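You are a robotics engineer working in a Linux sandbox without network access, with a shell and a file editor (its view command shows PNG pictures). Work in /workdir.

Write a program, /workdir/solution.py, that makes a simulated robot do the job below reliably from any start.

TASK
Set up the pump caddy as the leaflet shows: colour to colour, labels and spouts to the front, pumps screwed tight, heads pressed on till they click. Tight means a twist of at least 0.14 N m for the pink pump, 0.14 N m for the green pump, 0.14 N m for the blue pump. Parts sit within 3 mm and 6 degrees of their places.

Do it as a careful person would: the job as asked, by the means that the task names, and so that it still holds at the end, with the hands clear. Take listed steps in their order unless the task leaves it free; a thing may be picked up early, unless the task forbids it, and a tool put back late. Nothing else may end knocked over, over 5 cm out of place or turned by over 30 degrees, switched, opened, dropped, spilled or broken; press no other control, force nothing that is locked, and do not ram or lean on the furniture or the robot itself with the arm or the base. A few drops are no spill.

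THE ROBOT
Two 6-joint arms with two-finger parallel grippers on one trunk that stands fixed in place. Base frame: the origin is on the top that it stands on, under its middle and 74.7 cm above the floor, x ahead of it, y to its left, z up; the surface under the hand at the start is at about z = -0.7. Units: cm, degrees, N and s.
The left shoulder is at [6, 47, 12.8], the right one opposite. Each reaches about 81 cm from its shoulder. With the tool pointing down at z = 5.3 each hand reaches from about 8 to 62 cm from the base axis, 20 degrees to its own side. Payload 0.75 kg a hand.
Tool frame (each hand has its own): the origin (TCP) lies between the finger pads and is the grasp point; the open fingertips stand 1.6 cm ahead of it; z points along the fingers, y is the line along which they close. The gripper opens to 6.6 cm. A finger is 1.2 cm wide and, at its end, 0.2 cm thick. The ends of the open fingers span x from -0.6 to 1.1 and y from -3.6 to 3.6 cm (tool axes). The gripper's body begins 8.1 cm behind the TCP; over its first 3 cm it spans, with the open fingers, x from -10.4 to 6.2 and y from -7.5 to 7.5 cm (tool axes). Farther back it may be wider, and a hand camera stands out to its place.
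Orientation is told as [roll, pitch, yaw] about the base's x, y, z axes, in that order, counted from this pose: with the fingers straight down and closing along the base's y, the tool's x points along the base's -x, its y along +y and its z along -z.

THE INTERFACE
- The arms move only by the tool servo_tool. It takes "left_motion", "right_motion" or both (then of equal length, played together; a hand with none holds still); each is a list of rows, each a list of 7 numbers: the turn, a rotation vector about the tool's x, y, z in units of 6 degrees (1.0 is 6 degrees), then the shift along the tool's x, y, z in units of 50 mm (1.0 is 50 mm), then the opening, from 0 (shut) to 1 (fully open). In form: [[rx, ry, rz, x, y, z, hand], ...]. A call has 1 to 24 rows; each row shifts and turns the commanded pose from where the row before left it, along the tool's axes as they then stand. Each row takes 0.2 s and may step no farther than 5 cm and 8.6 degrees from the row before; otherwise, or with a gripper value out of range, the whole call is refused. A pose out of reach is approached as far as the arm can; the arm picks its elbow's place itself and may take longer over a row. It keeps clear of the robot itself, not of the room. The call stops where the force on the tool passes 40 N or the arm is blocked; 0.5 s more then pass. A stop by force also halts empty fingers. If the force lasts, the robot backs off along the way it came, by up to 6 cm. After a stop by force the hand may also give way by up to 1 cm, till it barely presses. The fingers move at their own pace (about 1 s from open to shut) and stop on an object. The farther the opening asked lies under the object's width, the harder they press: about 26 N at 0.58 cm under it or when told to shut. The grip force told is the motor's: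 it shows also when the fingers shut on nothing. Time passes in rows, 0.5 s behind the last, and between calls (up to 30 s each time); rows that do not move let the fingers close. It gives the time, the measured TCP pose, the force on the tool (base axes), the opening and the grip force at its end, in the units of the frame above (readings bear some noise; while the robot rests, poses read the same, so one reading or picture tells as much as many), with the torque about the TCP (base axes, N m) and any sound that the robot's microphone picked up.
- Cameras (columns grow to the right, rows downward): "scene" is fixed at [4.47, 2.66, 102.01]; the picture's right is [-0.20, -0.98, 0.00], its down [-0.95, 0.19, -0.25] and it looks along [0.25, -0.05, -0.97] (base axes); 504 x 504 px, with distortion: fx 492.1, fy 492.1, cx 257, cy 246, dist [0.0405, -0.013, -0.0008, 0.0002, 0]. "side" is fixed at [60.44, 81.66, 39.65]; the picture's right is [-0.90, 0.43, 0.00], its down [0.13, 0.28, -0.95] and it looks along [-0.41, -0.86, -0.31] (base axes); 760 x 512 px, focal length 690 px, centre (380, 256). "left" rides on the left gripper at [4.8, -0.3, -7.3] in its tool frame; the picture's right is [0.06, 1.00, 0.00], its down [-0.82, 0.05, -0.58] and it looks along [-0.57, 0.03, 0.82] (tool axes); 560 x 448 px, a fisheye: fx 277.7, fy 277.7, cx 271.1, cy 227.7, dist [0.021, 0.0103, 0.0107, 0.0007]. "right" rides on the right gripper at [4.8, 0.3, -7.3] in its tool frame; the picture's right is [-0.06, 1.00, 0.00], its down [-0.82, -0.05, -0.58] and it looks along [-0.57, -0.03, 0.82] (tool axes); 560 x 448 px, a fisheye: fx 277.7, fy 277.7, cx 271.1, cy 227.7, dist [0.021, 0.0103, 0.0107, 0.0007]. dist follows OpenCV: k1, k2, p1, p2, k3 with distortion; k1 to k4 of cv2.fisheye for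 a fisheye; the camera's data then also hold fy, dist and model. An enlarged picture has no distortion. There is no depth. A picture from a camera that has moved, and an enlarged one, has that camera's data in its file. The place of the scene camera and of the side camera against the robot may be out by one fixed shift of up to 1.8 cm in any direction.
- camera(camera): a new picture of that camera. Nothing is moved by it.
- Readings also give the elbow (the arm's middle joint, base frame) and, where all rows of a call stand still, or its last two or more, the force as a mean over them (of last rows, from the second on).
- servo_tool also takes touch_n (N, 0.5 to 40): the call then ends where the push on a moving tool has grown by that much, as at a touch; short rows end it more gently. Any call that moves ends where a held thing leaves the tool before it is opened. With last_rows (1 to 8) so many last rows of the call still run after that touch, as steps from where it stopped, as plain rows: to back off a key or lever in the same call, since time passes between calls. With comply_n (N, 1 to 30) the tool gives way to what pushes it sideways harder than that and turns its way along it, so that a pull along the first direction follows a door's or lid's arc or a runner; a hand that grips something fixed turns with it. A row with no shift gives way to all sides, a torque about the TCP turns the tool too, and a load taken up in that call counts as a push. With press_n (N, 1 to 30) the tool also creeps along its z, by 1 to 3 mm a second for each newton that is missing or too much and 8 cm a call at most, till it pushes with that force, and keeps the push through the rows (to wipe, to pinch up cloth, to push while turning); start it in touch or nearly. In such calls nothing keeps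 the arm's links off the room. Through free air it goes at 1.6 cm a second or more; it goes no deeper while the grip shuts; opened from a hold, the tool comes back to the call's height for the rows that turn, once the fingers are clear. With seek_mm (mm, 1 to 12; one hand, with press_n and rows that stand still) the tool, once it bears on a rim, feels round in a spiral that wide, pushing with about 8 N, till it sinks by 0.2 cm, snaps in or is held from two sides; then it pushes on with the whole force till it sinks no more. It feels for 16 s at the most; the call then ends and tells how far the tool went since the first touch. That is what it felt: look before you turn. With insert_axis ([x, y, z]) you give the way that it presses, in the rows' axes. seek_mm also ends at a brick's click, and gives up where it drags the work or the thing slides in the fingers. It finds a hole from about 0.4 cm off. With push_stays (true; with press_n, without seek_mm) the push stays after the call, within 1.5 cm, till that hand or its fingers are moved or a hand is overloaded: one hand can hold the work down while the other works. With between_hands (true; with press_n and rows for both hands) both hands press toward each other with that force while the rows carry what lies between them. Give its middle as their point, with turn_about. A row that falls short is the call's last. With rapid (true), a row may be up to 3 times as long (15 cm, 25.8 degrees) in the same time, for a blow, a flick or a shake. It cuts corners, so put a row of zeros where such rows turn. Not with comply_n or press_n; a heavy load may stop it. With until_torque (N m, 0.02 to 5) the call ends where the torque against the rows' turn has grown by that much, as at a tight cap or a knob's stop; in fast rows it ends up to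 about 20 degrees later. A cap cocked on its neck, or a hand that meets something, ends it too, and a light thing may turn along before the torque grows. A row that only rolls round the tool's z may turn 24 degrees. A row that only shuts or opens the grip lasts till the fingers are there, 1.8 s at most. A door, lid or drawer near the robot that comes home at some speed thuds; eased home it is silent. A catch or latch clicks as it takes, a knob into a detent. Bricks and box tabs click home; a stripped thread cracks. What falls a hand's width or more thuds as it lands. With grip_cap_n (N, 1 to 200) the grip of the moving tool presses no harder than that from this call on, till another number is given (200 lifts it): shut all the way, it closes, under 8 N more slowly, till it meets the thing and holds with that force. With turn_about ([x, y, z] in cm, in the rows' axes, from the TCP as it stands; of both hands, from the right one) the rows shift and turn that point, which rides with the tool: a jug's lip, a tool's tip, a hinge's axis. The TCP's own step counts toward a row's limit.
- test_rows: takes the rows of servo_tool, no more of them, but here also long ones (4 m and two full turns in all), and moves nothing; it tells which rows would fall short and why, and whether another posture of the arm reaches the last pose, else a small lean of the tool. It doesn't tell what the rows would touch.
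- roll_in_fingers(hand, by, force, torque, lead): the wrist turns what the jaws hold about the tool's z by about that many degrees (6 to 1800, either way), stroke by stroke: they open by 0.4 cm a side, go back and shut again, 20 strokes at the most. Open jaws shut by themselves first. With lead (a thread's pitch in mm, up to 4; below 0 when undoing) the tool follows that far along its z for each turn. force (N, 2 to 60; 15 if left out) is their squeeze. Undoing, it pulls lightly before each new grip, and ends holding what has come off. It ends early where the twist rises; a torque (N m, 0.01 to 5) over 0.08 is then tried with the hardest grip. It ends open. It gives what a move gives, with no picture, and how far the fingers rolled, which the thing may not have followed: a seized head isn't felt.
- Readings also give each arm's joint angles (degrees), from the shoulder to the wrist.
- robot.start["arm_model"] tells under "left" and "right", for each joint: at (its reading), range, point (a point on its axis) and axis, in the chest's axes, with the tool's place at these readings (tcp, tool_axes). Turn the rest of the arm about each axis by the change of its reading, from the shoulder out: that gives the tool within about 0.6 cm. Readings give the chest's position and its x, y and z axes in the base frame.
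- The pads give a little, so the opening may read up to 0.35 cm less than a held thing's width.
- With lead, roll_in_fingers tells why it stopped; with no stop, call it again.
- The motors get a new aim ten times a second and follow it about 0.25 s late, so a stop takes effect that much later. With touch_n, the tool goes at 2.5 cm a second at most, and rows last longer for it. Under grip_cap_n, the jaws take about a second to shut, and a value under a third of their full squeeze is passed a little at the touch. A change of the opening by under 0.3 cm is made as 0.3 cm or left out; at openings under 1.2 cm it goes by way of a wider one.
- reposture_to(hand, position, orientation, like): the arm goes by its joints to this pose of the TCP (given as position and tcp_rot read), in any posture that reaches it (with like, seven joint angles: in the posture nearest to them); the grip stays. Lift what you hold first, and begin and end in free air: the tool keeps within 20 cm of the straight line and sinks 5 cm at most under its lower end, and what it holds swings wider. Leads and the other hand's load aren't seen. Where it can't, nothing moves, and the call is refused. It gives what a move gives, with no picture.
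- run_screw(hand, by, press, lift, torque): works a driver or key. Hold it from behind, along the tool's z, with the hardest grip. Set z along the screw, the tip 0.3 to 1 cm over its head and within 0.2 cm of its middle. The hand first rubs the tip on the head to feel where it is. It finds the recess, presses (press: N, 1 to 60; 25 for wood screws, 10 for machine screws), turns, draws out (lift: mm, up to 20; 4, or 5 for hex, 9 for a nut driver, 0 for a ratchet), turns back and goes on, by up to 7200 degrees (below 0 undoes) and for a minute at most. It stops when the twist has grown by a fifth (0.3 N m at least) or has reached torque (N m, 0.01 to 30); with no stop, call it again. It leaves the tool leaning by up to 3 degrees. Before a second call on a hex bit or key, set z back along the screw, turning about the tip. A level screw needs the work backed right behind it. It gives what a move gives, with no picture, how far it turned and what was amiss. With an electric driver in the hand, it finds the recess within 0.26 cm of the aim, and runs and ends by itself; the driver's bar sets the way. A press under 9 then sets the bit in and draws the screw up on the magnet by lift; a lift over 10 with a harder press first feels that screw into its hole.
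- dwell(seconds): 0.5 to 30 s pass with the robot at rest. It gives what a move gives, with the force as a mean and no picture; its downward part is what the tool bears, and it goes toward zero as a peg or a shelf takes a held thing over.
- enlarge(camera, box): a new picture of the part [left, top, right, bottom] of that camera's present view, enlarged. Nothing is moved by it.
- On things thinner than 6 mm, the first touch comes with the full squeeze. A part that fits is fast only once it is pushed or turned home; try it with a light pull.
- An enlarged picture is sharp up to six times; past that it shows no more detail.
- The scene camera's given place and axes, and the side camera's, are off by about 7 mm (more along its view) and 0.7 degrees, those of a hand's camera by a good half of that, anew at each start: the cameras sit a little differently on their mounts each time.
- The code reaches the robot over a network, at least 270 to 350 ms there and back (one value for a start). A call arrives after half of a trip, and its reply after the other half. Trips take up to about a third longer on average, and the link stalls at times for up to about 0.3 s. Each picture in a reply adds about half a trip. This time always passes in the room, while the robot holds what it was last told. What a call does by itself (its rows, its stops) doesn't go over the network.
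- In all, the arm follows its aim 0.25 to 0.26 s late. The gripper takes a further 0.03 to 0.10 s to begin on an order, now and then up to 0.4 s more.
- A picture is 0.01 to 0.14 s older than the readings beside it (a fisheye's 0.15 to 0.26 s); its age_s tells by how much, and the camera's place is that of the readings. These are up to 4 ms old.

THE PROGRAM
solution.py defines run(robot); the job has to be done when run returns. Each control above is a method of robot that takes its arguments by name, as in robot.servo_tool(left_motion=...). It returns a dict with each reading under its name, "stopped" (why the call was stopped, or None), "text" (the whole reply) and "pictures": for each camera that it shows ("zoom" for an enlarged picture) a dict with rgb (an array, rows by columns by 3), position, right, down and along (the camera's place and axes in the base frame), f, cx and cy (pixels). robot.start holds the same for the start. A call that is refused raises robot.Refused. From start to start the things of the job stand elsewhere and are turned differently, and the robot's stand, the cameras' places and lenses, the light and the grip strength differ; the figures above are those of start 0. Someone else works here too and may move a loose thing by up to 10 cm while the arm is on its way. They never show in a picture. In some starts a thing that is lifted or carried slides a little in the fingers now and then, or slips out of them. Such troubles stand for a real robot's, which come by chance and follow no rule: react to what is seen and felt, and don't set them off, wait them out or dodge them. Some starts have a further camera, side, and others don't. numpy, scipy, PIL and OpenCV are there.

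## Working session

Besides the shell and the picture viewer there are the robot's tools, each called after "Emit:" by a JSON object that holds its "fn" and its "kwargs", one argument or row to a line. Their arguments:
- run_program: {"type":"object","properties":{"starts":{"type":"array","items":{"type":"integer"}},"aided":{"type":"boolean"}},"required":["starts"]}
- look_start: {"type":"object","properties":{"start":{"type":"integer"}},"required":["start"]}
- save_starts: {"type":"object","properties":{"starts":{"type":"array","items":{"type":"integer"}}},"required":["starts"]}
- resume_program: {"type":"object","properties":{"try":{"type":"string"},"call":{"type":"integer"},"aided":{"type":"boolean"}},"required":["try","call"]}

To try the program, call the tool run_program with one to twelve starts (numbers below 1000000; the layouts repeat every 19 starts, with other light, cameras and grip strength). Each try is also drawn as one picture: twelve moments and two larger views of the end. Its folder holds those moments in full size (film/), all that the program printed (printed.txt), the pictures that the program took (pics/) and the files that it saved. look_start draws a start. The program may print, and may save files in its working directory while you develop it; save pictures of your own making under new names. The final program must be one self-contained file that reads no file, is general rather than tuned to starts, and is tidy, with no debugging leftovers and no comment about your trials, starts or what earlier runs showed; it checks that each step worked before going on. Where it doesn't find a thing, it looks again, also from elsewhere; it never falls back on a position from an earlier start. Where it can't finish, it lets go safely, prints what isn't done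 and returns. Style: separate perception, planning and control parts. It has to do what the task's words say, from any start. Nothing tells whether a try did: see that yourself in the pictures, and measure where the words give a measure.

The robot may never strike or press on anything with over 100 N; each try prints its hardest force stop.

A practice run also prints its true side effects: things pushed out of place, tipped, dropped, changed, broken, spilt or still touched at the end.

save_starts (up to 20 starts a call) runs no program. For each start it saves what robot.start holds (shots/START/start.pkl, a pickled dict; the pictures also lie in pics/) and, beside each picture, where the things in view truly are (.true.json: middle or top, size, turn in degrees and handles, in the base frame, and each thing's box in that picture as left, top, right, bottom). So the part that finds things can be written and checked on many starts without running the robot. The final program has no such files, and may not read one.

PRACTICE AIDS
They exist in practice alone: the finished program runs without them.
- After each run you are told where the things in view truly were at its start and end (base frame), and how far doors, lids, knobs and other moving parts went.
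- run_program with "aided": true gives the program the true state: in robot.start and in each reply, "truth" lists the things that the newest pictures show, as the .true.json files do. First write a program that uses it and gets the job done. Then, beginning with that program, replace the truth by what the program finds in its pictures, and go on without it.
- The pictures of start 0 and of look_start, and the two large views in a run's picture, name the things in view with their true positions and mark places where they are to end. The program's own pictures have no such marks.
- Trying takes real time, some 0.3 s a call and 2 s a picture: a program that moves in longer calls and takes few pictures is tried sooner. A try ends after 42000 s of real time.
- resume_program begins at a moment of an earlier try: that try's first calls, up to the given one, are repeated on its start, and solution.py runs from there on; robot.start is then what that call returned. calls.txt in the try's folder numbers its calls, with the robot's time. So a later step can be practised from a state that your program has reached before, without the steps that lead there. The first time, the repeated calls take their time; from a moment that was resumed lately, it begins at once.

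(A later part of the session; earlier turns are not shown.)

```bash
cd /workdir && cat src/40_sight.py src/60_control.py
```

```text
# ======================================================================================
# Perception: the scene camera
# ======================================================================================

def resting_spread(part, place, shift, turn_deg):
    """The covariance of a part's pose as it rests on something."""
    tilt = 0.3 if tilt_of(place) < 25 * DEG else 2.0
    return carried(spread([shift, shift, 0.15], [tilt, tilt, turn_deg]), apply(place, part.middle), place[:3, 3])


def side_colours(picture, bottle, things):
    """For each side of a bottle, from the front round to the right: +1 a label, -1 plain, 0 not seen."""
    eye, verdicts = picture.pose[:3, 3], np.zeros(4)
    patch = np.array([[x, -BOTTLE_WIDTH / 2, LABEL_HEIGHT + z]
                      for x in np.linspace(-1.2, 1.2, 5) for z in np.linspace(-1.4, 1.4, 6)])
    for k in range(4):
        side = bottle.pose @ pose(rot(Z * k * math.pi / 2))
        points = apply(side, patch)
        pixels = picture.project(points)
        shown = picture.shows(pixels) & (unit(eye - points) @ -side[:3, 1] > 0.3)
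        if shown.any():
            shown[shown] = ~hidden(eye, points[shown], things)
        if shown.sum() >= 8 and np.sqrt(np.linalg.eigvalsh(np.cov(pixels[shown].T))[0]) > 1.5:
            coloured = picture.sample(picture.mask(bottle.colour), pixels[shown]).mean()
            log(bottle.name, "side", k, "coloured %.2f facing %.2f" % (coloured, unit(eye - points[0]) @ -side[:3, 1]))
            verdicts[k] = 1 if coloured < 0.35 else -1 if coloured > 0.8 else 0
    return verdicts


class SceneCamera:
    """Finds the caddy and the parts from above."""

    def __init__(self, robot):
        self.robot = robot
        self.world, self.picture = None, None
        self.placing = np.eye(4)  # from the camera's told pose to its true pose in the world
        self.board_saturation = None

    def shoot(self):
        self.picture = Picture(self.robot.camera(camera="scene")["pictures"]["scene"])
        self.picture.pose = self.placing @ self.picture.told
        return self.picture

    def enlarge(self, points, border):
        """An enlarged picture of these points, with the same white as the whole one."""
        whole = self.picture
        pixels = whole.project(points)
        half = np.ptp(pixels, axis=0).max() / 2 + border * whole.f[0] / whole.pose[2, 3]
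        half = np.clip(half, whole.size.min() / 12, whole.size.min() / 2 - 1)
        middle = np.clip((pixels.min(0) + pixels.max(0)) / 2, half, whole.size - 1 - half)
        box = [int(round(value)) for value in (*(middle - half), *(middle + half))]
        data = self.robot.enlarge(camera="scene", box=box)["pictures"]["zoom"]
        same = whole.rgb[box[1]:box[3], box[0]:box[2]].mean((0, 1))
        picture = Picture(data, data["rgb"].mean((0, 1)) / same)
        picture.pose = self.placing @ picture.told
        return picture

    def find_caddy(self):
        """Sets up the world about the caddy. Gives None if no caddy shows."""
        self.placing = np.eye(4)
        whole = self.shoot()
        for closer in (False, True):
            self.placing, whole.pose = np.eye(4), whole.told
            view = self.enlarge(box_corners((15, 45), (-25, 25), (0,)), 3) if closer else whole
            for place, order in caddy_guesses(view, np.zeros(3))[:3]:
                caddy = Thing("caddy", caddy_shape(order), np.eye(4))
                self.placing = inverse(place)
                whole.pose = self.placing @ whole.told
                near = self.enlarge(caddy.shape.vertices, 3)
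                doubt = (carried(spread([0.3, 0.3, 2.0], [0.7, 0.7, 2.0]), np.zeros(3), near.pose[:3, 3]))
                fit = Fit(near, [caddy], doubt)
                log("caddy", fit.support["caddy"])
                if fit.support["caddy"] > 0.55:
                    self.placing = near.pose @ inverse(near.told)
                    whole.pose = self.placing @ whole.told
                    round_it = whole.project(oblong(0, 0, 0, *CADDY_SIZE[:2] + 5, 3))
                    self.board_saturation = float(np.median(whole.sample(whole.hsv[..., 1], round_it)))
                    self.world = World(order, self.placing)
                    return self.world
        return None

    def search(self, picture, part):
        others = [t for t in self.world.things(part) if t is not self.world.rack]
        return Search(picture, part, others, picture.pose[2, 3], self.board_saturation)

    def still_there(self, part):
        if part.pose is None:
            return False
        score, place = self.search(self.picture, part).match(part.pose, 4)
        return score > 0.62 and np.linalg.norm(place[:3, 3] - part.pose[:3, 3]) < 0.7

    def find(self, part):
        """Searches the last picture for a lost part, likelier close to where it was, and checks it enlarged."""
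        def merit(match):
            return match[0] - 0.003 * np.linalg.norm(match[1][:2, 3] - part.last_seen[:2])

        best, looked_at = None, []
        for _, guess in sorted(self.search(self.picture, part).candidates(), key=merit, reverse=True)[:5]:
            middle = apply(guess, part.middle)
            if any(np.linalg.norm(middle - point) < 4 for point in looked_at):
                continue
            looked_at.append(middle)
            picture = self.enlarge(apply(guess, part.shape.vertices), 3)
            for score, place in self.search(picture, part).candidates()[:3]:
                others = [t.at(seen=False) for t in self.world.things(part)]
                fit = Fit(picture, [part.at(place, resting_spread(part, place, 0.2, 4))] + others)
                worth = merit((0.5 * (score + fit.support[part.name]), place))
                log(part.name, "cand %.2f sup %.2f" % (score, fit.support[part.name]), fit.poses[part.name][:3, 3], fit.poses[part.name][2, :3])
                if (score > 0.55 or fit.support[part.name] > 0.8) and (not best or worth > best[0]):
                    best = worth, fit.poses[part.name], picture
            if best and best[0] > 0.68:
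                break
        if best and best[0] > 0.45:
            part.note(best[1])
            if isinstance(part, Bottle):
                part.note_sides(side_colours(best[2], part, self.world.things(part)))

    def survey(self):
        """Brings the poses of the loose parts up to date."""
        self.shoot()
        world = self.world
        parts = [p for p in (*world.bottles, *world.heads, *world.pumps, world.trough) if not p.over_seat(p.pose)]
        moved = [p for p in parts if not self.still_there(p)]
        for part in moved:
            part.lose()
        for part in moved:
            self.find(part)
        if world.rack is None:
            world.add_rack()


# ======================================================================================
# Perception: the hand cameras
# ======================================================================================

class HandCamera:
    """Measures, from close by, where its hand truly is and how the parts lie."""

    HELD_FAST, SLIPPED = spread([0.15, 0.1, 0.15], [0.6, 0.8, 1.0]), spread([0.6, 0.15, 0.6], [2, 10, 6])

    def __init__(self, robot, arm, world):
        self.robot, self.arm, self.world = robot, arm, world
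        self.white, self.picture = None, None
        self.doubt = None  # the covariance of the last picture's pose

    def shoot(self):
        arm = self.arm
        data = self.robot.camera(camera=arm.side)["pictures"][arm.side]
        self.picture = Picture(data, self.white)
        arm.q = arm.kinematics.refine(arm.q, self.picture.told @ inverse(arm.told_mount))
        self.picture.pose = arm.tool @ arm.calibration.mount
        self.doubt = arm.calibration.camera_spread(arm.q)
        return self.picture

    def look(self):
        """Takes a picture and brings the poses of the hand and of its load up to date."""
        self.shoot()
        if self.arm.held:
            self.measure_load()
        self.fix_hand()

    def riders(self):
        arm = self.arm
        fingers = Thing("fingers", fingers_shape(round(arm.width, 1)), arm.tool, seen=False)
        return [fingers] + ([arm.held.at(arm.load, seen=False)] if arm.held else [])

    def scenery(self, *without):
        return [t.at(seen=False) for t in self.world.things(self.arm.held, *without)]

    def fix_hand(self, seed=np.eye(4)):
        """Corrects the hand's pose by the caddy in the last picture. Tells whether enough of the caddy showed."""
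        arm, picture, caddy = self.arm, self.picture, self.world.caddy
        before, picture.pose = picture.pose, seed @ picture.pose
        riders = [t.at(seed @ t.pose) for t in self.riders()]
        fit = Fit(picture, [caddy.at()] + self.scenery(caddy), self.doubt, riders)
        log("fix", arm.side, "sup %.2f n %d" % (fit.support["caddy"], fit.count["caddy"]), fmt(twist_between(before, picture.pose)))
        keep_picture(picture, fit)
        if fit.support["caddy"] < 0.65 or fit.count["caddy"] < 40:
            picture.pose = before
            return False
        arm.calibration.add_sighting(arm.q, picture.pose, np.linalg.inv(fit.weight - 0.99 * fit.prior_weight))
        arm.correction = rigid(picture.pose @ inverse(arm.calibration.camera(arm.q)[0]))
        self.doubt = fit.spreads["camera"]
        return True

    def first_fix(self):
        """Like fix_hand, for a hand that may be centimetres from where it is thought to be."""
        guesses = caddy_guesses(self.picture, self.world.base[:3, 3])
        seeds = [inverse(place) for place, _ in guesses if np.linalg.norm(place[:3, 3]) < 12]
        return any(self.fix_hand(seed) for seed in seeds[:2] + [np.eye(4)])

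    def fix_mount(self):
        """Finds the camera's place on the hand from the open fingers in the last picture."""
        arm, picture = self.arm, self.picture
        picture.pose = arm.calibration.mount
        fit = Fit(picture, [Thing("fingers", fingers_shape(round(arm.width, 2)), np.eye(4))], spread(0.3, 0.35))
        log("mount", "sup %.2f" % fit.support["fingers"], fmt(twist_between(arm.told_mount, picture.pose)))
        if fit.support["fingers"] > 0.55:
            arm.calibration.add_mount_sighting(picture.pose, fit.spreads["camera"] + spread(0.03, 0.05))
        picture.pose = arm.tool @ arm.calibration.mount

    def measure(self, part, place, doubts):
        """Fits a part near a pose with ever wider covariances, which have to be clearly better. Gives pose and support."""
        others = [t for t in self.scenery(part) + self.riders() if t.name != part.name]
        fits = []
        for handicap, doubt in zip(itertools.count(0, 0.08), doubts):
            if fits and max(fits)[0] > 0.93 - handicap:
                break
            fit = Fit(self.picture, [part.at(place, doubt)] + others, spacing=4.0)
            support = fit.support[part.name] if fit.count[part.name] > 12 else 0.0
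            log("measure", part.name, "sup %.2f n %d" % (support, fit.count[part.name]), fmt(twist_between(place, fit.poses[part.name])), "at", fit.poses[part.name][:3, 3])
            fits.append((support - handicap, support, fit))
        _, support, fit = max(fits)
        keep_picture(self.picture, fit)
        found = fit.poses[part.name]
        if not part.turn_told_by(fit.met[part.name]):
            log("turn not told")
            found = found @ pose(rot(Z * yaw_of(inverse(found) @ place)))
        return found, support

    def locate(self, part, place, shift=0.3, turn_deg=3.0):
        """The pose of a part that rests near `place`, level or else askew; None if it does not show there."""
        seen_from = carried(self.doubt, self.picture.pose[:3, 3], place[:3, 3])
        doubts = [resting_spread(part, place, k * shift, k * turn_deg) for k in (1, 3)]
        doubts.append(carried(spread(1.5 * shift, 2 * turn_deg), apply(place, part.middle), place[:3, 3]))
        found, support = self.measure(part, place, [doubt + seen_from for doubt in doubts])
        return found if support > 0.55 else None

    def sight(self, part, place):
        """Notes and gives the pose of a part that has to be near `place`."""
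        found = self.locate(part, place)
        if found is None:
            part.lose()
            raise Trouble(f"the {part.name} is not where it was")
        part.note(found)
        return part.pose

    def search(self, part):
        """Searches the whole of the last picture for a lost part."""
        picture = self.picture
        search = Search(picture, part, self.scenery(part), picture.pose[2, 3], float(np.median(picture.hsv[..., 1])))
        for guess in [place for score, place in search.candidates()[:3] if score > 0.5] + [part.seat]:
            found = self.locate(part, guess)
            if found is not None:
                part.note(found)
                return

    def measure_load(self):
        arm = self.arm
        tool, load = arm.tool, arm.load
        found, support = self.measure(arm.held, load, [carried(doubt, tool[:3, 3], load[:3, 3], tool[:3, :3])
                                                       for doubt in (self.HELD_FAST, self.SLIPPED)])
        if support > 0.45:
            arm.hold = rigid(inverse(tool) @ found)

    def read_label(self, bottle):
        bottle.note_sides(side_colours(self.picture, bottle, self.scenery(bottle) + self.riders()))


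# ======================================================================================
# Control
# ======================================================================================

class Friction:
    """Each joint stops short of its aim: by its sag, and by a dead band against the way that it was moving.

    Both have a fixed share and one that grows with the joint's load. They are tracked as the arm moves.
    """

    TYPICAL = [[0, 0.17, 0, 0], [0, 0.45, -0.16, 0.08], [0, 0.3, -0.09, 0.04],
               [0, 0.12, -0.5, 0.4], [0, 0.18, 0, 0.3], [0, 0.17, 0, 0]]
    DOUBT = [[0.15, 0.08, 0, 0], [0.3, 0.2, 0.03, 0.03], [0.3, 0.2, 0.03, 0.03],
             [0.1, 0.08, 0.3, 0.3], [0.12, 0.1, 0.3, 0.3], [0.15, 0.08, 0, 0]]
    DRIFT = np.array([[0.12, 0.03], [0.25, 0.15], [0.25, 0.12], [0.1, 0.04], [0.15, 0.05], [0.15, 0.03]])

    def __init__(self):
        self.state = np.array(self.TYPICAL, float)
        self.covariance = np.array([np.diag(doubt) ** 2 for doubt in self.DOUBT])

    @staticmethod
    def terms(ways, torques):
        return np.c_[np.ones(6), ways, torques, ways * abs(torques)]

    def lead(self, ways, torques):
        return (self.terms(ways, torques) * self.state).sum(1)

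    def learn(self, ways, torques, lags, travel):
        self.covariance[:, [0, 1], [0, 1]] += (self.DRIFT * np.clip(travel / 25, 0.3, 1.0)) ** 2
        for joint in np.flatnonzero(ways):
            h, P = self.terms(ways, torques)[joint], self.covariance[joint]
            gain = P @ h / (h @ P @ h + 0.12 ** 2)
            self.state[joint] += gain * np.clip(lags[joint] - h @ self.state[joint], -1.2, 1.2)
            self.covariance[joint] = P - np.outer(gain, h @ P)
        self.state[:, [1, 3]] = np.maximum(self.state[:, [1, 3]], [0.03, 0.0])


def told_tool(reply, side):
    turn = Rotation.from_euler("xyz", reply[side + "_tcp_rot"], degrees=True).as_matrix()
    return pose(turn @ FINGERS_DOWN, reply[side + "_position"])


class Arm:
    """One arm with its hand. Poses are the tool's true ones, in the world."""

    ROW_SHIFT, ROW_TURN, ROW_ROLL, ROWS = 4.8, 8.3 * DEG, 23.0, 24
    COARSENESS = [1.5, 4.0, 2.0, 0.7, 0.7, 0.3]  # how loath each joint is to be used for a small correction
    STIFFNESS = np.array([0.75, 4.6, 4.0, 0.18, 0.65, 0.18])  # N m for each degree that a joint is held back
    MOST_GIVE = 6.0  # degrees by which a joint may be held back in pressing
    CALLS_PER_RESET = 14

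    def __init__(self, robot, side):
        self.robot, self.side = robot, side
        self.kinematics = Kinematics(robot.start, side)
        self.told_mount = inverse(told_tool(robot.start, side)) @ Picture(robot.start["pictures"][side]).told
        self.calibration = Calibration(self.kinematics, np.eye(4), self.told_mount)
        self.friction = Friction()
        self.aim = told_tool(robot.start, side)  # where the motors are told to put the tool, in the base frame
        self.aim_age = math.inf  # rows add to the aim, so it is known less well with each call
        self.opening = FULL_OPENING
        self.correction = np.eye(4)  # from the calibrated pose to the one that the last picture showed
        self.held, self.hold, self.grip = None, None, None  # the part in the fingers, its pose in the tool's frame
        self.sounds = ""
        self.read(robot.start)

    def read(self, reply):
        q = np.array(reply[self.side + "_joint angles"])[Kinematics.JOINTS]
        self.q = self.kinematics.refine(q, told_tool(reply, self.side))
        self.width = reply[self.side + "_width"]
        self.twist = reply[self.side + "_wrist_torque"][2]  # against screwing down
        self.sounds += str(reply.get("heard") or "")
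        self.reply = reply  # DEV
        return reply.get("stopped")

    def tool_at(self, q):
        return self.correction @ self.calibration.tool(q)

    @property
    def tool(self):
        return self.tool_at(self.q)

    @property
    def load(self):
        """The pose of the held part."""
        return self.tool @ self.hold

    @property
    def grips_load(self):
        return abs(self.width + 0.15 - self.grip.width) < 0.5

    @property
    def shoulder(self):
        return apply(self.calibration.base, self.kinematics.shoulder)

    @property
    def rolled(self):
        """How far the wrist stands turned in the way that screws down, in degrees."""
        return self.q @ self.kinematics.roll

    def solve(self, target):
        return self.calibration.solve(inverse(self.correction) @ target)

    def rates(self, q, point):
        """The twist at a point of the tool's frame for each degree of each joint."""
        tool, axes = self.tool_at(q), np.kron(np.eye(2), self.calibration.base[:3, :3])
        return carrying(tool[:3, 3], apply(tool, point)) @ axes @ self.kinematics.jacobian(q)[1]

    def torques(self, q):
        return self.kinematics.torques(q, self.held.mass if self.held else 0.0)

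    def lead(self, q, ways):
        return self.friction.lead(ways, self.torques(q))

    # ---- commands to the robot

    def forget_aim(self):
        self.aim_age = math.inf

    def reset_aim(self):
        """Sets the motors' aim to where the arm is; to be done in free air."""
        aim = self.kinematics.forward(self.q + self.lead(self.q, np.zeros(6)))
        turn = Rotation.from_matrix(aim[:3, :3] @ FINGERS_DOWN).as_euler("xyz", degrees=True)
        with contextlib.suppress(self.robot.Refused):
            self.read(self.robot.reposture_to(hand=self.side, position=aim[:3, 3].tolist(), orientation=turn.tolist(),
                                              like=np.insert(self.q, 2, 0.0).tolist()))
            self.aim, self.aim_age = aim, 0

    def play(self, moves, **options):
        """Plays moves of the tool in its own axes, one a row. Tells why it stopped, if it did."""
        for first in range(0, len(moves), self.ROWS):
            batch = moves[first:first + self.ROWS]
            rows = [np.r_[rot_vector(T[:3, :3]) / (6 * DEG), T[:3, 3] / 5, self.opening / FULL_OPENING].tolist()
                    for T in batch]
            try:
                stopped = self.read(self.robot.servo_tool(**{self.side + "_motion": rows}, **options))
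            except self.robot.Refused as refusal:
                raise Trouble(f"a move of the {self.side} arm was refused: {refusal}") from None
            self.aim, self.aim_age = rigid(functools.reduce(np.matmul, batch, self.aim)), self.aim_age + 1
            if stopped:
                log("stopped", stopped[:150])
                self.aim, self.aim_age = self.kinematics.forward(self.q), math.inf
                return stopped
        return None

    def send(self, aims):
        """Plays aims of the tool in the base frame, one a row where they are near enough."""
        steps = [self.aim]
        for end in aims:
            last = steps[-1]
            twist = twist_between(last, end)
            count = math.ceil(max(np.linalg.norm(twist[:3]) / self.ROW_SHIFT,
                                  np.linalg.norm(twist[3:]) / self.ROW_TURN, 1e-6))
            steps += [nudged(last, twist * (k + 1) / count) for k in range(count)]
        return self.play([inverse(a) @ b for a, b in zip(steps, steps[1:])])

    def roll(self, degrees, pace=ROW_ROLL, **options):
        """Turns the last joint alone, by `pace` degrees a row at most."""
        count = math.ceil(max(abs(degrees), 1e-6) / pace)
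        return self.play([pose(rot(Z * degrees * DEG / count))] * count, **options)

    def set_opening(self, opening):
        self.opening = opening
        self.play([np.eye(4)])

    # ---- moves

    def follow(self, path, free=True):
        """Leads the joints along a path, one posture a row, each ahead by what its friction takes."""
        aims, ways, turned_at, start = [], np.zeros(6), self.q.copy(), self.q
        for q in path:
            moved = q - turned_at
            ways = np.where(abs(moved) > 0.06, np.sign(moved), ways)
            turned_at = np.where((abs(moved) > 0.06) | (moved * ways > 0), q, turned_at)
            aims.append(q + self.lead(q, ways))
        stopped = self.send([self.kinematics.forward(q) for q in aims + aims[-1:] * 2])
        if free and not stopped:
            self.friction.learn(ways, self.torques(self.q), aims[-1] - self.q, abs(self.q - start).max())
        return stopped

    def travel(self, route):
        """Moves the joints evenly from posture to posture, easing off at each."""
        if self.aim_age > self.CALLS_PER_RESET:
            self.reset_aim()
        path, last, pace = [], self.q, 0.7 if self.held else 0.95
        for q in route:
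            shift, turn = stride(self, last, q)
            rows = max(shift / self.ROW_SHIFT, turn / self.ROW_TURN) / pace
            speeds = np.minimum(np.minimum(np.arange(1, rows + 3), np.arange(1, rows + 3)[::-1]), 2.5)
            path += [last + (q - last) * share for share in np.cumsum(speeds) / speeds.sum()]
            last = q
        stopped = self.follow(path)
        if stopped:
            raise Trouble(f"the {self.side} arm was stopped on its way: {stopped}")

    def straight(self, target, step):
        """Postures that lead the tool straight to the target, `step` apart."""
        start = self.tool
        twist = twist_between(start, target)
        count = math.ceil(max(np.linalg.norm(twist[:3]), 15 * np.linalg.norm(twist[3:]), 1e-6) / step)
        path = [self.solve(nudged(start, twist * (k + 1) / count)) for k in range(count)]
        if any(q is None or np.any(q < self.kinematics.limits[:, 0]) or np.any(q > self.kinematics.limits[:, 1])
               for q in path) or abs(np.diff([self.q] + path, axis=0)).max() > 25:
            raise Trouble(f"the {self.side} arm cannot reach there")
        return path

    def move(self, target, step=1.2):
        stopped = self.follow(self.straight(target, step))
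        if stopped:
            raise Trouble(f"the {self.side} hand was stopped: {stopped}")

    def push(self, target, step=0.5):
        """Moves straight towards a target that the tool may not get to. Gives by how much it fell short."""
        way = unit(target[:3, 3] - self.tool[:3, 3])
        self.follow(self.straight(target, step), free=False)
        log("push left", fmt(twist_between(self.tool, target)), "F", self.reply[self.side + "_contact_force"], "w", self.width)
        return way @ (target[:3, 3] - self.tool[:3, 3])

    def press(self, target, force, point):
        """Bears straight down with a force (N) at a point of the tool's frame, keeping the tool over the target."""
        q = self.straight(shifted(target, Z * (self.tool[2, 3] - target[2, 3])), 5.0)[-1]
        give = -force * self.rates(q, point)[2] / (100 * DEG) / self.STIFFNESS
        give /= max(1.0, abs(give).max() / self.MOST_GIVE)
        aim = self.kinematics.forward(q + give + self.lead(q, np.clip((q + give - self.q) / 0.1, -1, 1)))
        stopped = self.send([blend(self.aim, aim, share) for share in (0.4, 0.7, 1.0, 1.0)])
        log("press %.0f left" % force, fmt(twist_between(self.tool, target)), "F", self.reply[self.side + "_contact_force"], "give", give, self.reply.get("heard", ""))
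        return stopped

    def relax(self):
        """Takes the push off whatever the hand touches."""
        self.follow([self.q], free=False)

    def settle(self, target, point=(0, 0, 0), shift=0.06, turn=0.7 * DEG, tries=5):
        """Corrects the last small error as it shows at a point of the tool's frame, best with the finest joints."""
        allowed = np.r_[shift, shift, 0.22, np.broadcast_to(turn, 3)]
        for n in range(tries + 1):
            tool = self.tool
            miss = carrying(tool[:3, 3], apply(tool, point)) @ twist_between(tool, target) / allowed
            if abs(miss).max() < 1 or n == tries:
                break
            J = self.rates(self.q, point) / allowed[:, None]
            self.follow([self.q + np.linalg.solve(J.T @ J + np.diag(self.COARSENESS) ** 2, J.T @ miss)])
        log("settled", n, fmt(miss * allowed))
```

```bash
cd /workdir && cat src/35_calib.py dev/rec.py dev/kv.py dev/lg.sh dev/ed.py dev/plan_test.py dev/build.py dev/dv.py; ls runs | tail -30
```

```text
# ======================================================================================
# Perception: where a hand truly is
# ======================================================================================

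class Calibration:
    """Maps an arm's joint readings to its tool's true pose, learnt from what its camera sees.

    The unknowns are the joints' offsets, their sag under the arm's weight, the place of the robot's
    base in the world and the place of the camera on the hand.
    """

    OFFSETS, SAG, BASE, MOUNT = slice(0, 6), slice(6, 12), slice(12, 18), slice(18, 24)
    LEFT_OVER = spread(0.05, 0.15)  # what this model does not explain, at the tool
    PRIOR = np.r_[[1.5, 1.5, 1.5, 3, 3, 3], [0.01, 0.4, 0.5, 0.8, 0.8, 0.01],
                  [2.5, 2.5, 1.0], np.array([0.1, 0.1, 1.5]) * DEG, [0.3] * 3, [0.35 * DEG] * 3]

    def __init__(self, kinematics, base, mount):
        self.kinematics, self.first_base, self.first_mount = kinematics, base, mount
        self.values, self.covariance = np.zeros(24), np.diag(self.PRIOR ** 2)
        self.base, self.mount = base, mount
        self.sightings, self.mount_sightings = [], []

    def levers(self, q):
        """How far the hand's weight hangs out from each joint's axis, in half metres."""
        T, points, axes = self.kinematics.chain(q)
        return np.cross(axes, apply(T, [0, 0, -12]) - points)[:, 2] / -50

    def errors(self, q):
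        return self.values[self.OFFSETS] + self.values[self.SAG] * self.levers(q)

    def tool(self, q):
        return self.base @ self.kinematics.forward(q + self.errors(q))

    def solve(self, target):
        """Joint readings that put the tool at the target; None if it is too far."""
        target = inverse(self.base) @ target
        true = self.kinematics.solve(target)
        if true is None:
            return None
        T, J = self.kinematics.jacobian(true)
        true = true + np.linalg.solve(J.T @ J + 1e-7 * np.eye(6), J.T @ twist_between(T, target))
        return true - self.errors(true - self.values[self.OFFSETS])

    def camera(self, q):
        """The camera's pose, its twist for each unknown, and the covariance of what is left over."""
        T, joints = self.kinematics.jacobian(q + self.errors(q))
        tool = self.base @ T
        camera = tool @ self.mount
        from_tool, from_base = (carrying(origin[:3, 3], camera[:3, 3]) for origin in (tool, self.base))
        joints = from_tool @ np.kron(np.eye(2), self.base[:3, :3]) @ joints
        J = np.hstack([joints, joints * self.levers(q), from_base, np.kron(np.eye(2), tool[:3, :3])])
        return camera, J, from_tool @ self.LEFT_OVER @ from_tool.T

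    def camera_spread(self, q):
        _, J, left_over = self.camera(q)
        return J @ self.covariance @ J.T + 2 * left_over

    def add_sighting(self, q, camera, covariance):
        self.sightings = self.sightings[-59:] + [(q, camera, covariance)]
        self.refit()

    def add_mount_sighting(self, mount, covariance):
        self.mount_sightings.append((mount, covariance))
        self.refit()

    def refit(self):
        for _ in range(3):
            weight = np.diag(self.PRIOR ** -2.0)
            pull = -weight @ self.values
            terms = [(np.eye(24)[self.MOUNT], twist_between(self.mount, mount), covariance)
                     for mount, covariance in self.mount_sightings]
            for q, seen, covariance in self.sightings:
                camera, J, left_over = self.camera(q)
                terms.append((J, twist_between(camera, seen), covariance + left_over))
            for J, miss, covariance in terms:
                surprise = miss @ np.linalg.solve(covariance + J @ self.covariance @ J.T, miss)
                w = np.linalg.inv(covariance) / max(1.0, surprise / 20)
                weight, pull = weight + J.T @ w @ J, pull + J.T @ w @ miss
            self.values = self.values + np.linalg.solve(weight, pull)
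            self.base = nudged(self.first_base, self.values[self.BASE])
            self.mount = nudged(self.first_mount, self.values[self.MOUNT])
        self.covariance = np.linalg.inv(weight)

import pickle,traceback
class Rec:
    def __init__(s,robot): s.r=robot; s.start=robot.start; s.Refused=robot.Refused; s.log=[('start',{},dict(robot.start))]; s.truth={}; s.note(robot.start); s.t=0; globals()['REC']=s
    def note(s,o):
        for t in o.get('truth') or []: s.truth[t['name']]=t
        s.t=o.get('time_s',getattr(s,'__dict__').get('t',0))
    def __getattr__(s,n):
        def f(**k):
            try: o=getattr(s.r,n)(**k)
            except s.Refused as e: log('REFUSED',n,str(e)[:200]); raise
            s.log.append((n,k,dict(o))); s.note(o)
            if o.get('heard'): log('HEARD',o['heard'])
            return o
        return f
    def save(s):
        chunk,size,k=[],0,0
        for e in s.log+[None]:
            if e is None or size>30e6: pickle.dump(chunk,open('log%02d.pkl'%k,'wb')); chunk,size,k=[],0,k+1
            if e is not None: chunk.append(e); size+=sum(p['rgb'].nbytes for p in (e[2].get('pictures') or {}).values())+6000
        pickle.dump(KEPT,open('kept.pkl','wb'))
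np.set_printoptions(precision=2,suppress=True,linewidth=190,floatmode='fixed',sign=' ')
def rpy2R(rpy): return Rotation.from_euler('xyz',rpy,degrees=True).as_matrix()@FINGERS_DOWN
def fmt(tw): return str(tw/np.r_[1,1,1,DEG,DEG,DEG])
KEPT=[]; REC=None; LOGFILE=open('log.txt','w')
def log(*a):
    print('[%d %.0f]'%(len(REC.log)-1,REC.t) if REC else '',*a,file=LOGFILE,flush=True)
def truth_of(part):
    n={'pink bottle':'pink shampoo bottle','green bottle':'green conditioner bottle','blue bottle':'blue body wash bottle','trough':'drip trough'}.get(part.name) or part.name.replace('head','pump head')
    t=REC.truth.get(n); return t and (t['centre'],t['yaw'],t['tilt'])
def keep_picture(p,fit):
    marks=[]
    for thing,points,normals,targets,sure,trust in fit.matches:
        marks.append(np.c_[p.project(apply(thing.pose,points)),fit.misses(thing,points,normals,targets),sure])
    KEPT.append(dict(call=len(REC.log)-1 if REC else 0,told=p.told,pose=p.pose,white=p.white,marks=np.vstack(marks) if marks else np.zeros((0,4)),things=[(t.name,t.pose,t.seen) for t in fit.things],
        priors=[(n,pr,c) for (n,_,c),pr in zip(fit.free,fit.priors)]))
_run=run
def run(robot):
    rb=Rec(robot)
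    try: _run(rb)
    except Exception: log(traceback.format_exc()); print(traceback.format_exc()[-600:])
    finally: log('END'); rb.save()
# usage: kv.py RUN cols height crop(0/1) call[,call..]|name  -> v/a.png
from dv import *
def load(run):
    d=glob.glob(f'/workdir/runs/{run}*')[0]
    return sum((pickle.load(open(f,'rb')) for f in sorted(glob.glob(d+'/log*.pkl'))),[]),pickle.load(open(d+'/kept.pkl','rb'))
def pic(L,e):
    data=list(L[e['call']][2]['pictures'].values())[0]; p=Picture(data,e['white']); p.pose=e['pose']; return p
def overlay(L,es,k=2,crop=False,marks=True):
    p=pic(L,es[-1]); im=cv2.resize(bgr(p),None,fx=k,fy=k,interpolation=cv2.INTER_CUBIC)
    for e in es if marks else ():
        for x,y,m,s in e['marks']: cv2.circle(im,(int((x+.5)*k*16-8),int((y+.5)*k*16-8)),8*k,(0,255,0) if abs(m)<1.3 and s>.25 else (0,0,255) if s>.25 else (255,0,255),-1,cv2.LINE_AA,4)
    m=es[-1]['marks']
    if crop and len(m):
        c=(m[:,:2].min(0)+m[:,:2].max(0))/2*k; r=int((np.ptp(m[:,:2],axis=0).max()/2+15)*k); x,y=c.astype(int)
        im=cv2.copyMakeBorder(im,r,r,r,r,0)[y:y+2*r,x:x+2*r]
    return im
if __name__=='__main__':
    run,cols,h,crop,sel=sys.argv[1:6]; L,K=load(run)
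    if sel[0].isdigit(): calls=[int(c) for c in sel.split(',')]
    else: calls=sorted({e['call'] for e in K if sel in e['things'][0][0]})
    ims=[]
    for c in calls:
        es=[e for e in K if e['call']==c]
        ims.append(overlay(L,es,3 if int(crop) else 2,int(crop)) if es else np.ascontiguousarray(list(L[c][2]['pictures'].values())[0]['rgb'][...,::-1]))
    sheet(ims,'/workdir/v/a.png',int(cols),int(h),[str(c) for c in calls])
#!/bin/bash
# lg.sh RUN from to [grep -v pattern]
awk -F'[][ ]' -v a=$2 -v b=$3 '$2>=a && $2<=b' /workdir/runs/$1/log.txt | grep -vE "${4:-XXXX}" | sed -e 's/give.*//' -e 's/  */ /g' | cut -c1-170
def sub(p,pairs):
    p='/workdir/'+p; s=open(p).read()
    for a,b in pairs:
        assert s.count(a)==1,(p,s.count(a),a)
        s=s.replace(a,b)
    open(p,'w').write(s)
def between(p,a,b,new):
    p='/workdir/'+p; s=open(p).read(); i=s.index(a); j=s.index(b,i+1) if b else len(s)
    open(p,'w').write(s[:i]+new+s[j:])
from dv import *
NAMES={'pink bottle':'pink shampoo bottle','green bottle':'green conditioner bottle','blue bottle':'blue body wash bottle','trough':'drip trough'}
def tname(n): return NAMES.get(n) or (n if n.endswith('pump') else n.replace('head','pump head'))
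class FakeRobot:
    def __init__(s,start): s.start=start
def setup(s):
    start=pickle.load(open(f'../shots/{s}/start.pkl','rb')); T={}
    for f in glob.glob(f'../shots/{s}/pics/*.true.json'):
        for t in json.load(open(f))['things']: T[t['name']]=t
    P=[T[c+' pump'] for c in COLOURS]; m=np.mean([t['centre'] for t in P],0); C=level_pose(*m[:2],m[2]-6.22,P[0]['yaw']*DEG)@level_pose(-25.5,-4.06,0); W=World(COLOURS,inverse(C))
    for p in W.parts:
        t=T.get(tname(p.name))
        if t is None: print('missing',p.name); continue
        R=rot(Z*t['yaw']*DEG)
        if t['tilt']>45: R=R@rot(X*math.pi/2)
        v=p.shape.vertices; p.pose=W.base@pose(R,t['centre']-R@((v.min(0)+v.max(0))/2))
    W.add_rack(); arms=[Arm(FakeRobot(start),side) for side in SIDES]
    for a in arms: a.calibration=Calibration(a.kinematics,W.base,a.told_mount); a.q=PARKED.copy()
    return W,arms
if __name__=='__main__':
  for s in map(int,sys.argv[1:]):
    W,arms=setup(s); out=[]; t0=time.time()
    for p in W.parts:
        if p.pose is None: p.pose=p.seat; p.seated=True; continue
        txt=p.name[0]+p.kind[0]+':'
        for k in range(4):
            p.label_known=p.upright
            try: leg=GripPlanner(arms,W,p).plan({})
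            except Trouble as t: txt+='FAIL'; break
            txt+='%s%d/%.1f%s'%(leg.arm.side[0].upper(),leg.grip.lean,leg.cost,'' if leg.final else '>(%d,%d)'%tuple(leg.end[:2,3])); p.pose=leg.end
            if leg.final: break
        p.pose=p.seat; p.seated=True; out.append(txt)
    print(s,' '.join(out),'%.0fs'%(time.time()-t0),flush=True)
import glob,sys
parts=sorted(glob.glob('/workdir/src/*.py'))+sys.argv[1:]
open('/workdir/solution.py','w').write(''.join(open(p).read() for p in parts))
import glob,pickle,sys,json,time
for _p in sorted(glob.glob('/workdir/src/*.py')): exec(compile(open(_p).read(),_p,'exec'))
from sheet import sheet
np.set_printoptions(precision=2,suppress=True,linewidth=190,floatmode='fixed',sign=' ')
def rpy2R(rpy): return Rotation.from_euler('xyz',rpy,degrees=True).as_matrix()@FINGERS_DOWN
def read_pose(o,h): return pose(rpy2R(o[h+'_tcp_rot']),o[h+'_position'])
def bgr(p): return np.ascontiguousarray((np.clip(p.rgb*0.9,0,1)*255).astype(np.uint8)[...,::-1])
def draw(p,fit=None,things=(),k=2):
    im=cv2.resize(bgr(p),None,fx=k,fy=k,interpolation=cv2.INTER_CUBIC)
    def dot(u,c): cv2.circle(im,(int((u[0]+.5)*k*16-8),int((u[1]+.5)*k*16-8)),18,c,-1,cv2.LINE_AA,4)
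    if fit:
        for thing,points,normals,targets,sure,trust in fit.matches:
            px=p.project(apply(thing.pose,points)); m=fit.misses(thing,points,normals,targets)
            for u,mm,s in zip(px,m,sure): dot(u,(0,255,0) if abs(mm)<1.3 and s>.25 else (0,0,255) if s>.25 else (255,0,255))
    for t in things:
        eye=apply(inverse(t.pose),p.pose[:3,3])
        for line in [s.outline(eye) for s in t.shape.solids]+[m.points for m in t.shape.marks]:
            line=np.vstack([np.linspace(a,b,6) for a,b in zip(line,np.roll(line,-1,0))])
            px=np.clip(p.project(apply(t.pose,line)),-3000,3000); cv2.polylines(im,[((px+.5)*k*16-8).astype(np.int32)],True,(0,255,255),1,cv2.LINE_AA,4)
    return im
def truth_pose(c,yaw,h): return level_pose(c[0],c[1],c[2]-h,yaw*DEG)
def fmt(tw): return str(tw/np.r_[1,1,1,DEG,DEG,DEG])
VERBOSE=[False]
def log(*a):
    if VERBOSE[0]: print(*a)
def keep_picture(*a): pass
011_start8
012_start13
012_start2
013_start13
013_start2
014_start13
015_start0
015_start13
015_start2
015_start4
016_start0
016_start13
016_start17
016_start2
016_start4
017_start39
017_start41
017_start42
017_start43
017_start44
017_start45
017_start47
017_start48
017_start50
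017_start52
017_start53
017_start54
018_start48
019_start48
020_start48
```

```bash
cd /workdir && grep -nE "LEG|TROUBLE|inserted|HEARD|stopped" runs/017_start44/log.txt | cut -c1-190 | head -40; dev/lg.sh 017_start44 70 104 "fix |settled" | head -70
```

```text
39:[47 89] LEG trough left lean 0 at [-2.50  0.00  2.00] cost 0.10 True [ 0.00 -3.43  2.60]
65:[73 136] inserted trough True True [ 0.02 -3.35  2.60]
73:[78 146] LEG blue bottle left lean 0 at [ 0.00  0.00  7.40] cost 0.18 True [ 7.20  2.65  0.80]
85:[90 171] stopped stopped in row 14 (left hand): the held thing left the tool; the commanded pose is now the measured one
86:[90 171] TROUBLE blue bottle the left arm was stopped on its way: stopped in row 14 (left hand): the held thing left the tool; the commanded pose is now the measured one
92:[97 178] LEG blue bottle left lean -60 at [ 0.00  0.00  6.00] cost 4.91 False [-11.00  16.00   0.00]
97:[101 191] TROUBLE blue bottle the blue bottle is not where it was
103:[108 202] LEG blue bottle left lean -60 at [ 0.00  0.00  6.00] cost 5.26 False [-11.00  16.00   0.00]
108:[112 214] TROUBLE blue bottle the blue bottle is not where it was
112:[118 225] LEG blue bottle left lean -60 at [ 0.00  0.00  6.00] cost 5.71 False [-11.00  16.00   0.00]
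117:[122 236] TROUBLE blue bottle the blue bottle is not where it was
121:[128 247] LEG blue bottle left lean -75 at [ 0.00  0.00  6.00] cost 5.95 False [  4.00  12.00   0.00]
126:[132 259] TROUBLE blue bottle the blue bottle is not where it was
132:[138 268] LEG blue bottle left lean 60 at [ 0.00  0.00  6.00] cost 5.96 False [  4.00  12.00   0.00]
137:[141 278] TROUBLE blue bottle the blue bottle is not where it was
141:[146 286] LEG blue bottle left lean -60 at [ 0.00  0.00  6.00] cost 6.10 False [-11.00  16.00   0.00]
146:[150 298] TROUBLE blue bottle the blue bottle is not where it was
150:[156 309] LEG blue bottle left lean -75 at [ 0.00  0.00  6.00] cost 6.35 False [  4.00  12.00   0.00]
155:[160 320] TROUBLE blue bottle the blue bottle is not where it was
161:[166 330] LEG blue bottle left lean 60 at [ 0.00  0.00  6.00] cost 6.36 False [  4.00  12.00   0.00]
166:[169 339] TROUBLE blue bottle the blue bottle is not where it was
170:[174 347] LEG blue bottle left lean -60 at [ 0.00  0.00  6.00] cost 6.44 False [-11.00  16.00   0.00]
175:[178 359] TROUBLE blue bottle the blue bottle is not where it was
187:[189 382] LEG green bottle left lean 0 at [ 0.00  0.00  7.40] cost 0.09 True [ 0.00  2.65  0.80]
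213:[221 447] inserted green bottle True True [-0.09  2.67  0.80]
223:[226 459] LEG pink bottle left lean 0 at [ 0.00  0.00  7.40] cost 0.01 True [-7.20  2.65  0.80]
248:[247 497] inserted pink bottle True True [-7.22  2.58  0.80]
[73 136] measure trough sup 0.97 n 149 [-0.04 0.03 -0.13 0.02 0.25 0.22] at [ 0.02 -3.35 2.65]
[73 136] inserted trough True True [ 0.02 -3.35 2.60]
[76 140] measure trough sup 0.99 n 103 [ 0.05 0.01 -0.03 -0.10 -0.08 -0.11] at [ 0.08 -3.34 2.57]
[76 140] inspect trough True True False (array([ 0.08, -3.34, 2.57]), '0.3')
[78 146] measure blue bottle sup 0.91 n 105 [-0.08 -0.03 -0.06 0.07 -0.05 -0.64] at [-26.16 3.54 -0.02]
[78 146] blue bottle side 2 coloured 0.00 facing 0.45
[78 146] blue bottle side 3 coloured 1.00 facing 0.61
[78 146] LEG blue bottle left lean 0 at [ 0.00 0.00 7.40] cost 0.18 True [ 7.20 2.65 0.80]
[81 154] measure blue bottle sup 0.90 n 106 [ 0.03 -0.01 0.08 -0.14 0.22 0.76] at [-26.14 3.53 0.05]
[83 156] measure blue bottle sup 0.89 n 116 [-0.02 -0.02 -0.01 -0.07 0.14 0.05] at [-26.16 3.51 0.05]
[84 160] push left [-0.15 -0.01 -0.03 -0.32 -0.00 0.21] F [-0.6, -1.2, 3.4] w 6.6
[85 161] push left [-0.14 -0.04 -0.05 -0.29 -0.01 0.05] F [0.8, -0.8, 3.0] w 6.6
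[87 165] gripped blue bottle 4.69 31.7
[88 165] measure blue bottle sup 0.68 n 133 [ 0.02 0.24 -0.04 0.68 0.22 -0.41] at [-26.14 3.75 0.01]
[88 165] measure blue bottle sup 0.67 n 131 [ 0.00 0.26 -0.02 0.87 0.34 -1.48] at [-26.16 3.77 0.02]
[90 171] stopped stopped in row 14 (left hand): the held thing left the tool; the commanded pose is now the measured one
[90 171] TROUBLE blue bottle the left arm was stopped on its way: stopped in row 14 (left hand): the held thing left the tool; the commanded pose is now the measured one
[96 178] blue bottle cand 0.81 sup 0.51 [-21.05 2.61 2.71] [-0.02 1.00 -0.05]
[96 178] blue bottle cand 0.80 sup 0.39 [-18.90 0.30 0.05] [-0.01 -0.00 1.00]
[97 178] blue bottle cand 0.47 sup 0.23 [ 3.07 -4.12 3.58] [ 0.00 0.00 1.00]
[97 178] blue bottle cand 0.47 sup 0.55 [-1.19 -3.50 6.10] [ 0.02 1.00 -0.01]
[97 178] blue bottle side 2 coloured 0.80 facing 0.98
[97 178] LEG blue bottle left lean -60 at [ 0.00 0.00 6.00] cost 4.91 False [-11.00 16.00 0.00]
[101 191] measure blue bottle sup 0.41 n 63 [-0.02 -0.14 0.08 0.61 0.37 -0.87] at [-21.07 2.47 2.78]
[101 191] measure blue bottle sup 0.44 n 62 [-0.02 -0.14 0.08 0.32 0.35 -0.84] at [-21.06 2.47 2.78]
[101 191] measure blue bottle sup 0.43 n 61 [ 0.11 -0.02 0.39 2.56 -3.98 -0.76] at [-20.94 2.59 3.09]
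[101 191] TROUBLE blue bottle the blue bottle is not where it was
```

```bash
cd /workdir/dev && python3 kv.py 017_start44 3 480 0 96,101,112,132,141,150
```

```text
(no output)
```

View /workdir/v/a.png

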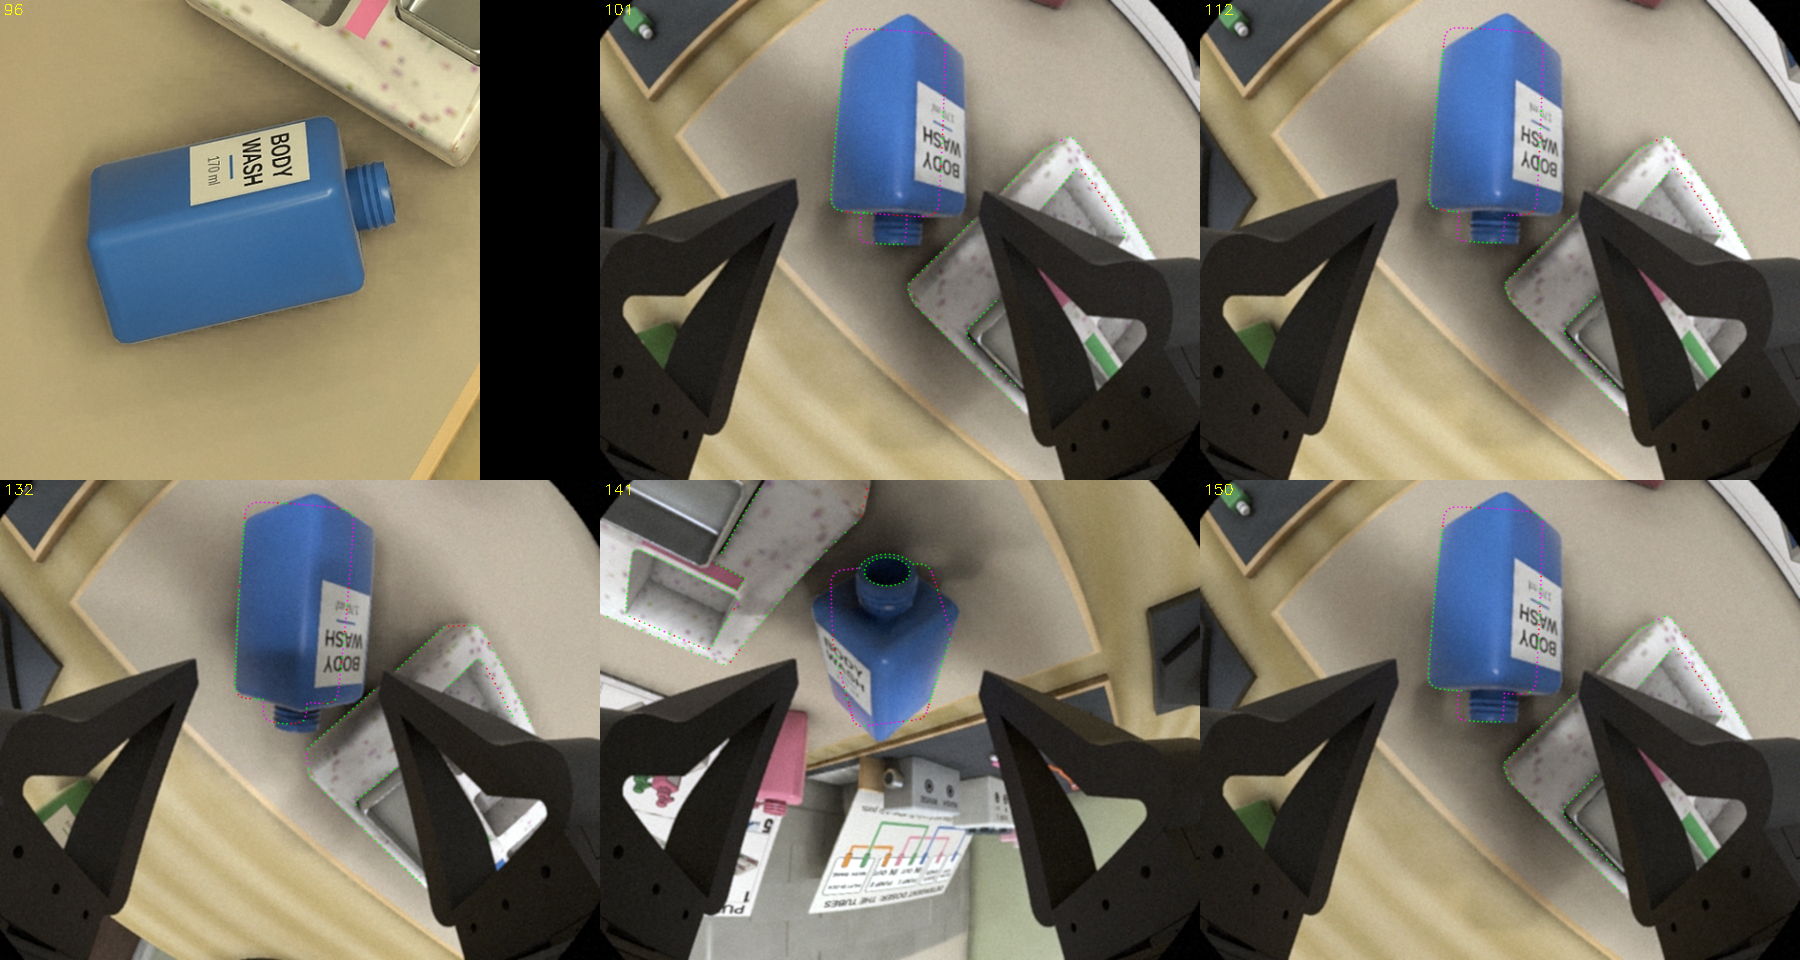

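```bash
cd /workdir; for r in runs/01[5-7]_*; do grep -B100000 "left the tool\|slipped" $r/log.txt | grep -E "LEG|left the tool|slipped" | grep -v TROUBLE | tail -2 | cut -c1-110 | sed "s|^|$(basename $r) |"; done; grep -E "cand|LEG|TROUBLE" runs/017_start39/log.txt | cut -c1-150 | head -32; cd dev; python3 plan_test.py 1
```

```text
016_start0 [150 296] LEG pink bottle left lean 0 at [ 0.00  0.00  7.40] cost 0.00 True [-7.20  2.65  0.80]
016_start0 [160 314] stopped stopped in row 5 (left hand): the held thing left the tool; the commanded pose is now the me
017_start43 [166 333] LEG pink bottle left lean 0 at [ 0.00  0.00  7.40] cost 0.00 True [-7.20  2.65  0.80]
017_start43 [175 350] stopped stopped in row 4 (left hand): the held thing left the tool; the commanded pose is now the me
017_start44 [78 146] LEG blue bottle left lean 0 at [ 0.00  0.00  7.40] cost 0.18 True [ 7.20  2.65  0.80]
017_start44 [90 171] stopped stopped in row 14 (left hand): the held thing left the tool; the commanded pose is now the me
017_start45 [136 267] LEG pink bottle left lean 0 at [ 0.00  0.00  7.40] cost 0.01 True [-7.20  2.65  0.80]
017_start45 [146 286] stopped stopped in row 5 (left hand): the held thing left the tool; the commanded pose is now the me
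017_start48 [205 408] LEG pink bottle left lean -15 at [ 0.00  0.00  7.40] cost 0.39 True [-7.20  2.65  0.80]
017_start48 [218 436] stopped stopped in row 17 (left hand): the held thing left the tool; the commanded pose is now the m
[9 8] pink bottle cand 0.81 sup 0.92 [ 4.71 14.36 -0.01] [-0.00  0.00  1.00]
[9 8] pink bottle cand 0.58 sup 0.18 [  6.42  11.93   2.44] [ 0.01  1.00  0.00]
[10 8] green bottle cand 0.81 sup 0.78 [-18.86 -16.32  -0.86] [ 0.00 -0.00  1.00]
[10 8] green bottle cand 0.51 sup 0.24 [-17.38 -16.67   1.52] [ 0.00  1.00  0.00]
[11 8] blue bottle cand 0.93 sup 0.98 [-32.43   7.65   2.47] [ 0.02  1.00 -0.00]
[11 8] blue bottle cand 0.80 sup 0.29 [-35.23   8.15  -0.03] [ 0.00 -0.00  1.00]
[12 8] pink head cand 0.89 sup 0.89 [17.51  4.07 -0.01] [ 0.00 -0.00  1.00]
[12 8] pink head cand 0.51 sup 0.20 [27.11 -1.73 -0.01] [-0.00 -0.00  1.00]
[13 8] green head cand 0.86 sup 1.00 [17.55 -2.91 -0.02] [ 0.00  0.00  1.00]
[14 8] blue head cand 0.85 sup 0.98 [17.51 11.08 -0.03] [-0.00 -0.00  1.00]
[14 8] blue head cand 0.52 sup 0.13 [28.17  6.20 -0.01] [-0.00 -0.00  1.00]
[14 8] blue head cand 0.43 sup 0.46 [ 8.00 -1.05  3.59] [-0.00  0.00  1.00]
[15 8] pink pump cand 0.88 sup 0.69 [25.52 -2.97  8.44] [ 0.00 -0.00  1.00]
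[15 8] pink pump cand 0.87 sup 0.25 [28.40 -0.73  1.59] [-0.00  0.98  0.17]
[16 8] green pump cand 0.88 sup 0.19 [ 28.17  14.49   1.58] [-0.00  0.99  0.17]
[16 8] green pump cand 0.88 sup 0.78 [ 25.50  11.05   8.45] [ 0.00  0.00  1.00]
[17 8] blue pump cand 0.87 sup 0.27 [ 28.23   7.02   1.59] [ 0.00  0.98  0.18]
[17 8] blue pump cand 0.87 sup 0.81 [ 25.50   4.04   8.45] [ 0.00 -0.00  1.00]
[18 8] trough cand 0.83 sup 0.98 [-8.89 14.81  0.12] [ 0.00 -0.00  1.00]
[50 109] LEG trough left lean 0 at [-2.50  0.00  2.00] cost 0.15 True [ 0.00 -3.43  2.60]
[84 173] TROUBLE blue bottle no arm can bring the blue bottle to its place
[89 187] blue bottle cand 0.93 sup 0.97 [-32.43   7.65   2.47] [ 0.02  1.00 -0.01]
[89 187] blue bottle cand 0.80 sup 0.31 [-35.20   8.16  -0.03] [ 0.00 -0.00  1.00]
[89 187] TROUBLE blue bottle no arm can bring the blue bottle to its place
[91 187] blue bottle cand 0.93 sup 0.98 [-32.43   7.65   2.46] [ 0.02  1.00 -0.00]
[91 187] blue bottle cand 0.80 sup 0.38 [-37.09   8.37  -0.07] [ 0.00  0.00  1.00]
[91 187] TROUBLE blue bottle no arm can bring the blue bottle to its place
[93 187] blue bottle cand 0.93 sup 0.97 [-32.44   7.65   2.48] [ 0.02  1.00 -0.01]
[93 187] blue bottle cand 0.80 sup 0.42 [-37.08   8.38  -0.07] [ 0.00  0.00  1.00]
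[93 187] TROUBLE blue bottle no arm can bring the blue bottle to its place
[95 187] blue bottle cand 0.93 sup 0.98 [-32.43   7.65   2.47] [ 0.02  1.00 -0.00]
[95 187] blue bottle cand 0.80 sup 0.38 [-37.09   8.36  -0.07] [ 0.00  0.00  1.00]
1 tt:L0/0.2 pb:R0/0.1 gb:L-15/0.2 bb:L-45/4.1>(14,-16)R0/0.0 pp:R-15/0.5 gp:R0/0.2 bp:R0/0.2 ph:R0/1.8 gh:R0/0.9 bh:R0/0.4 7s
```

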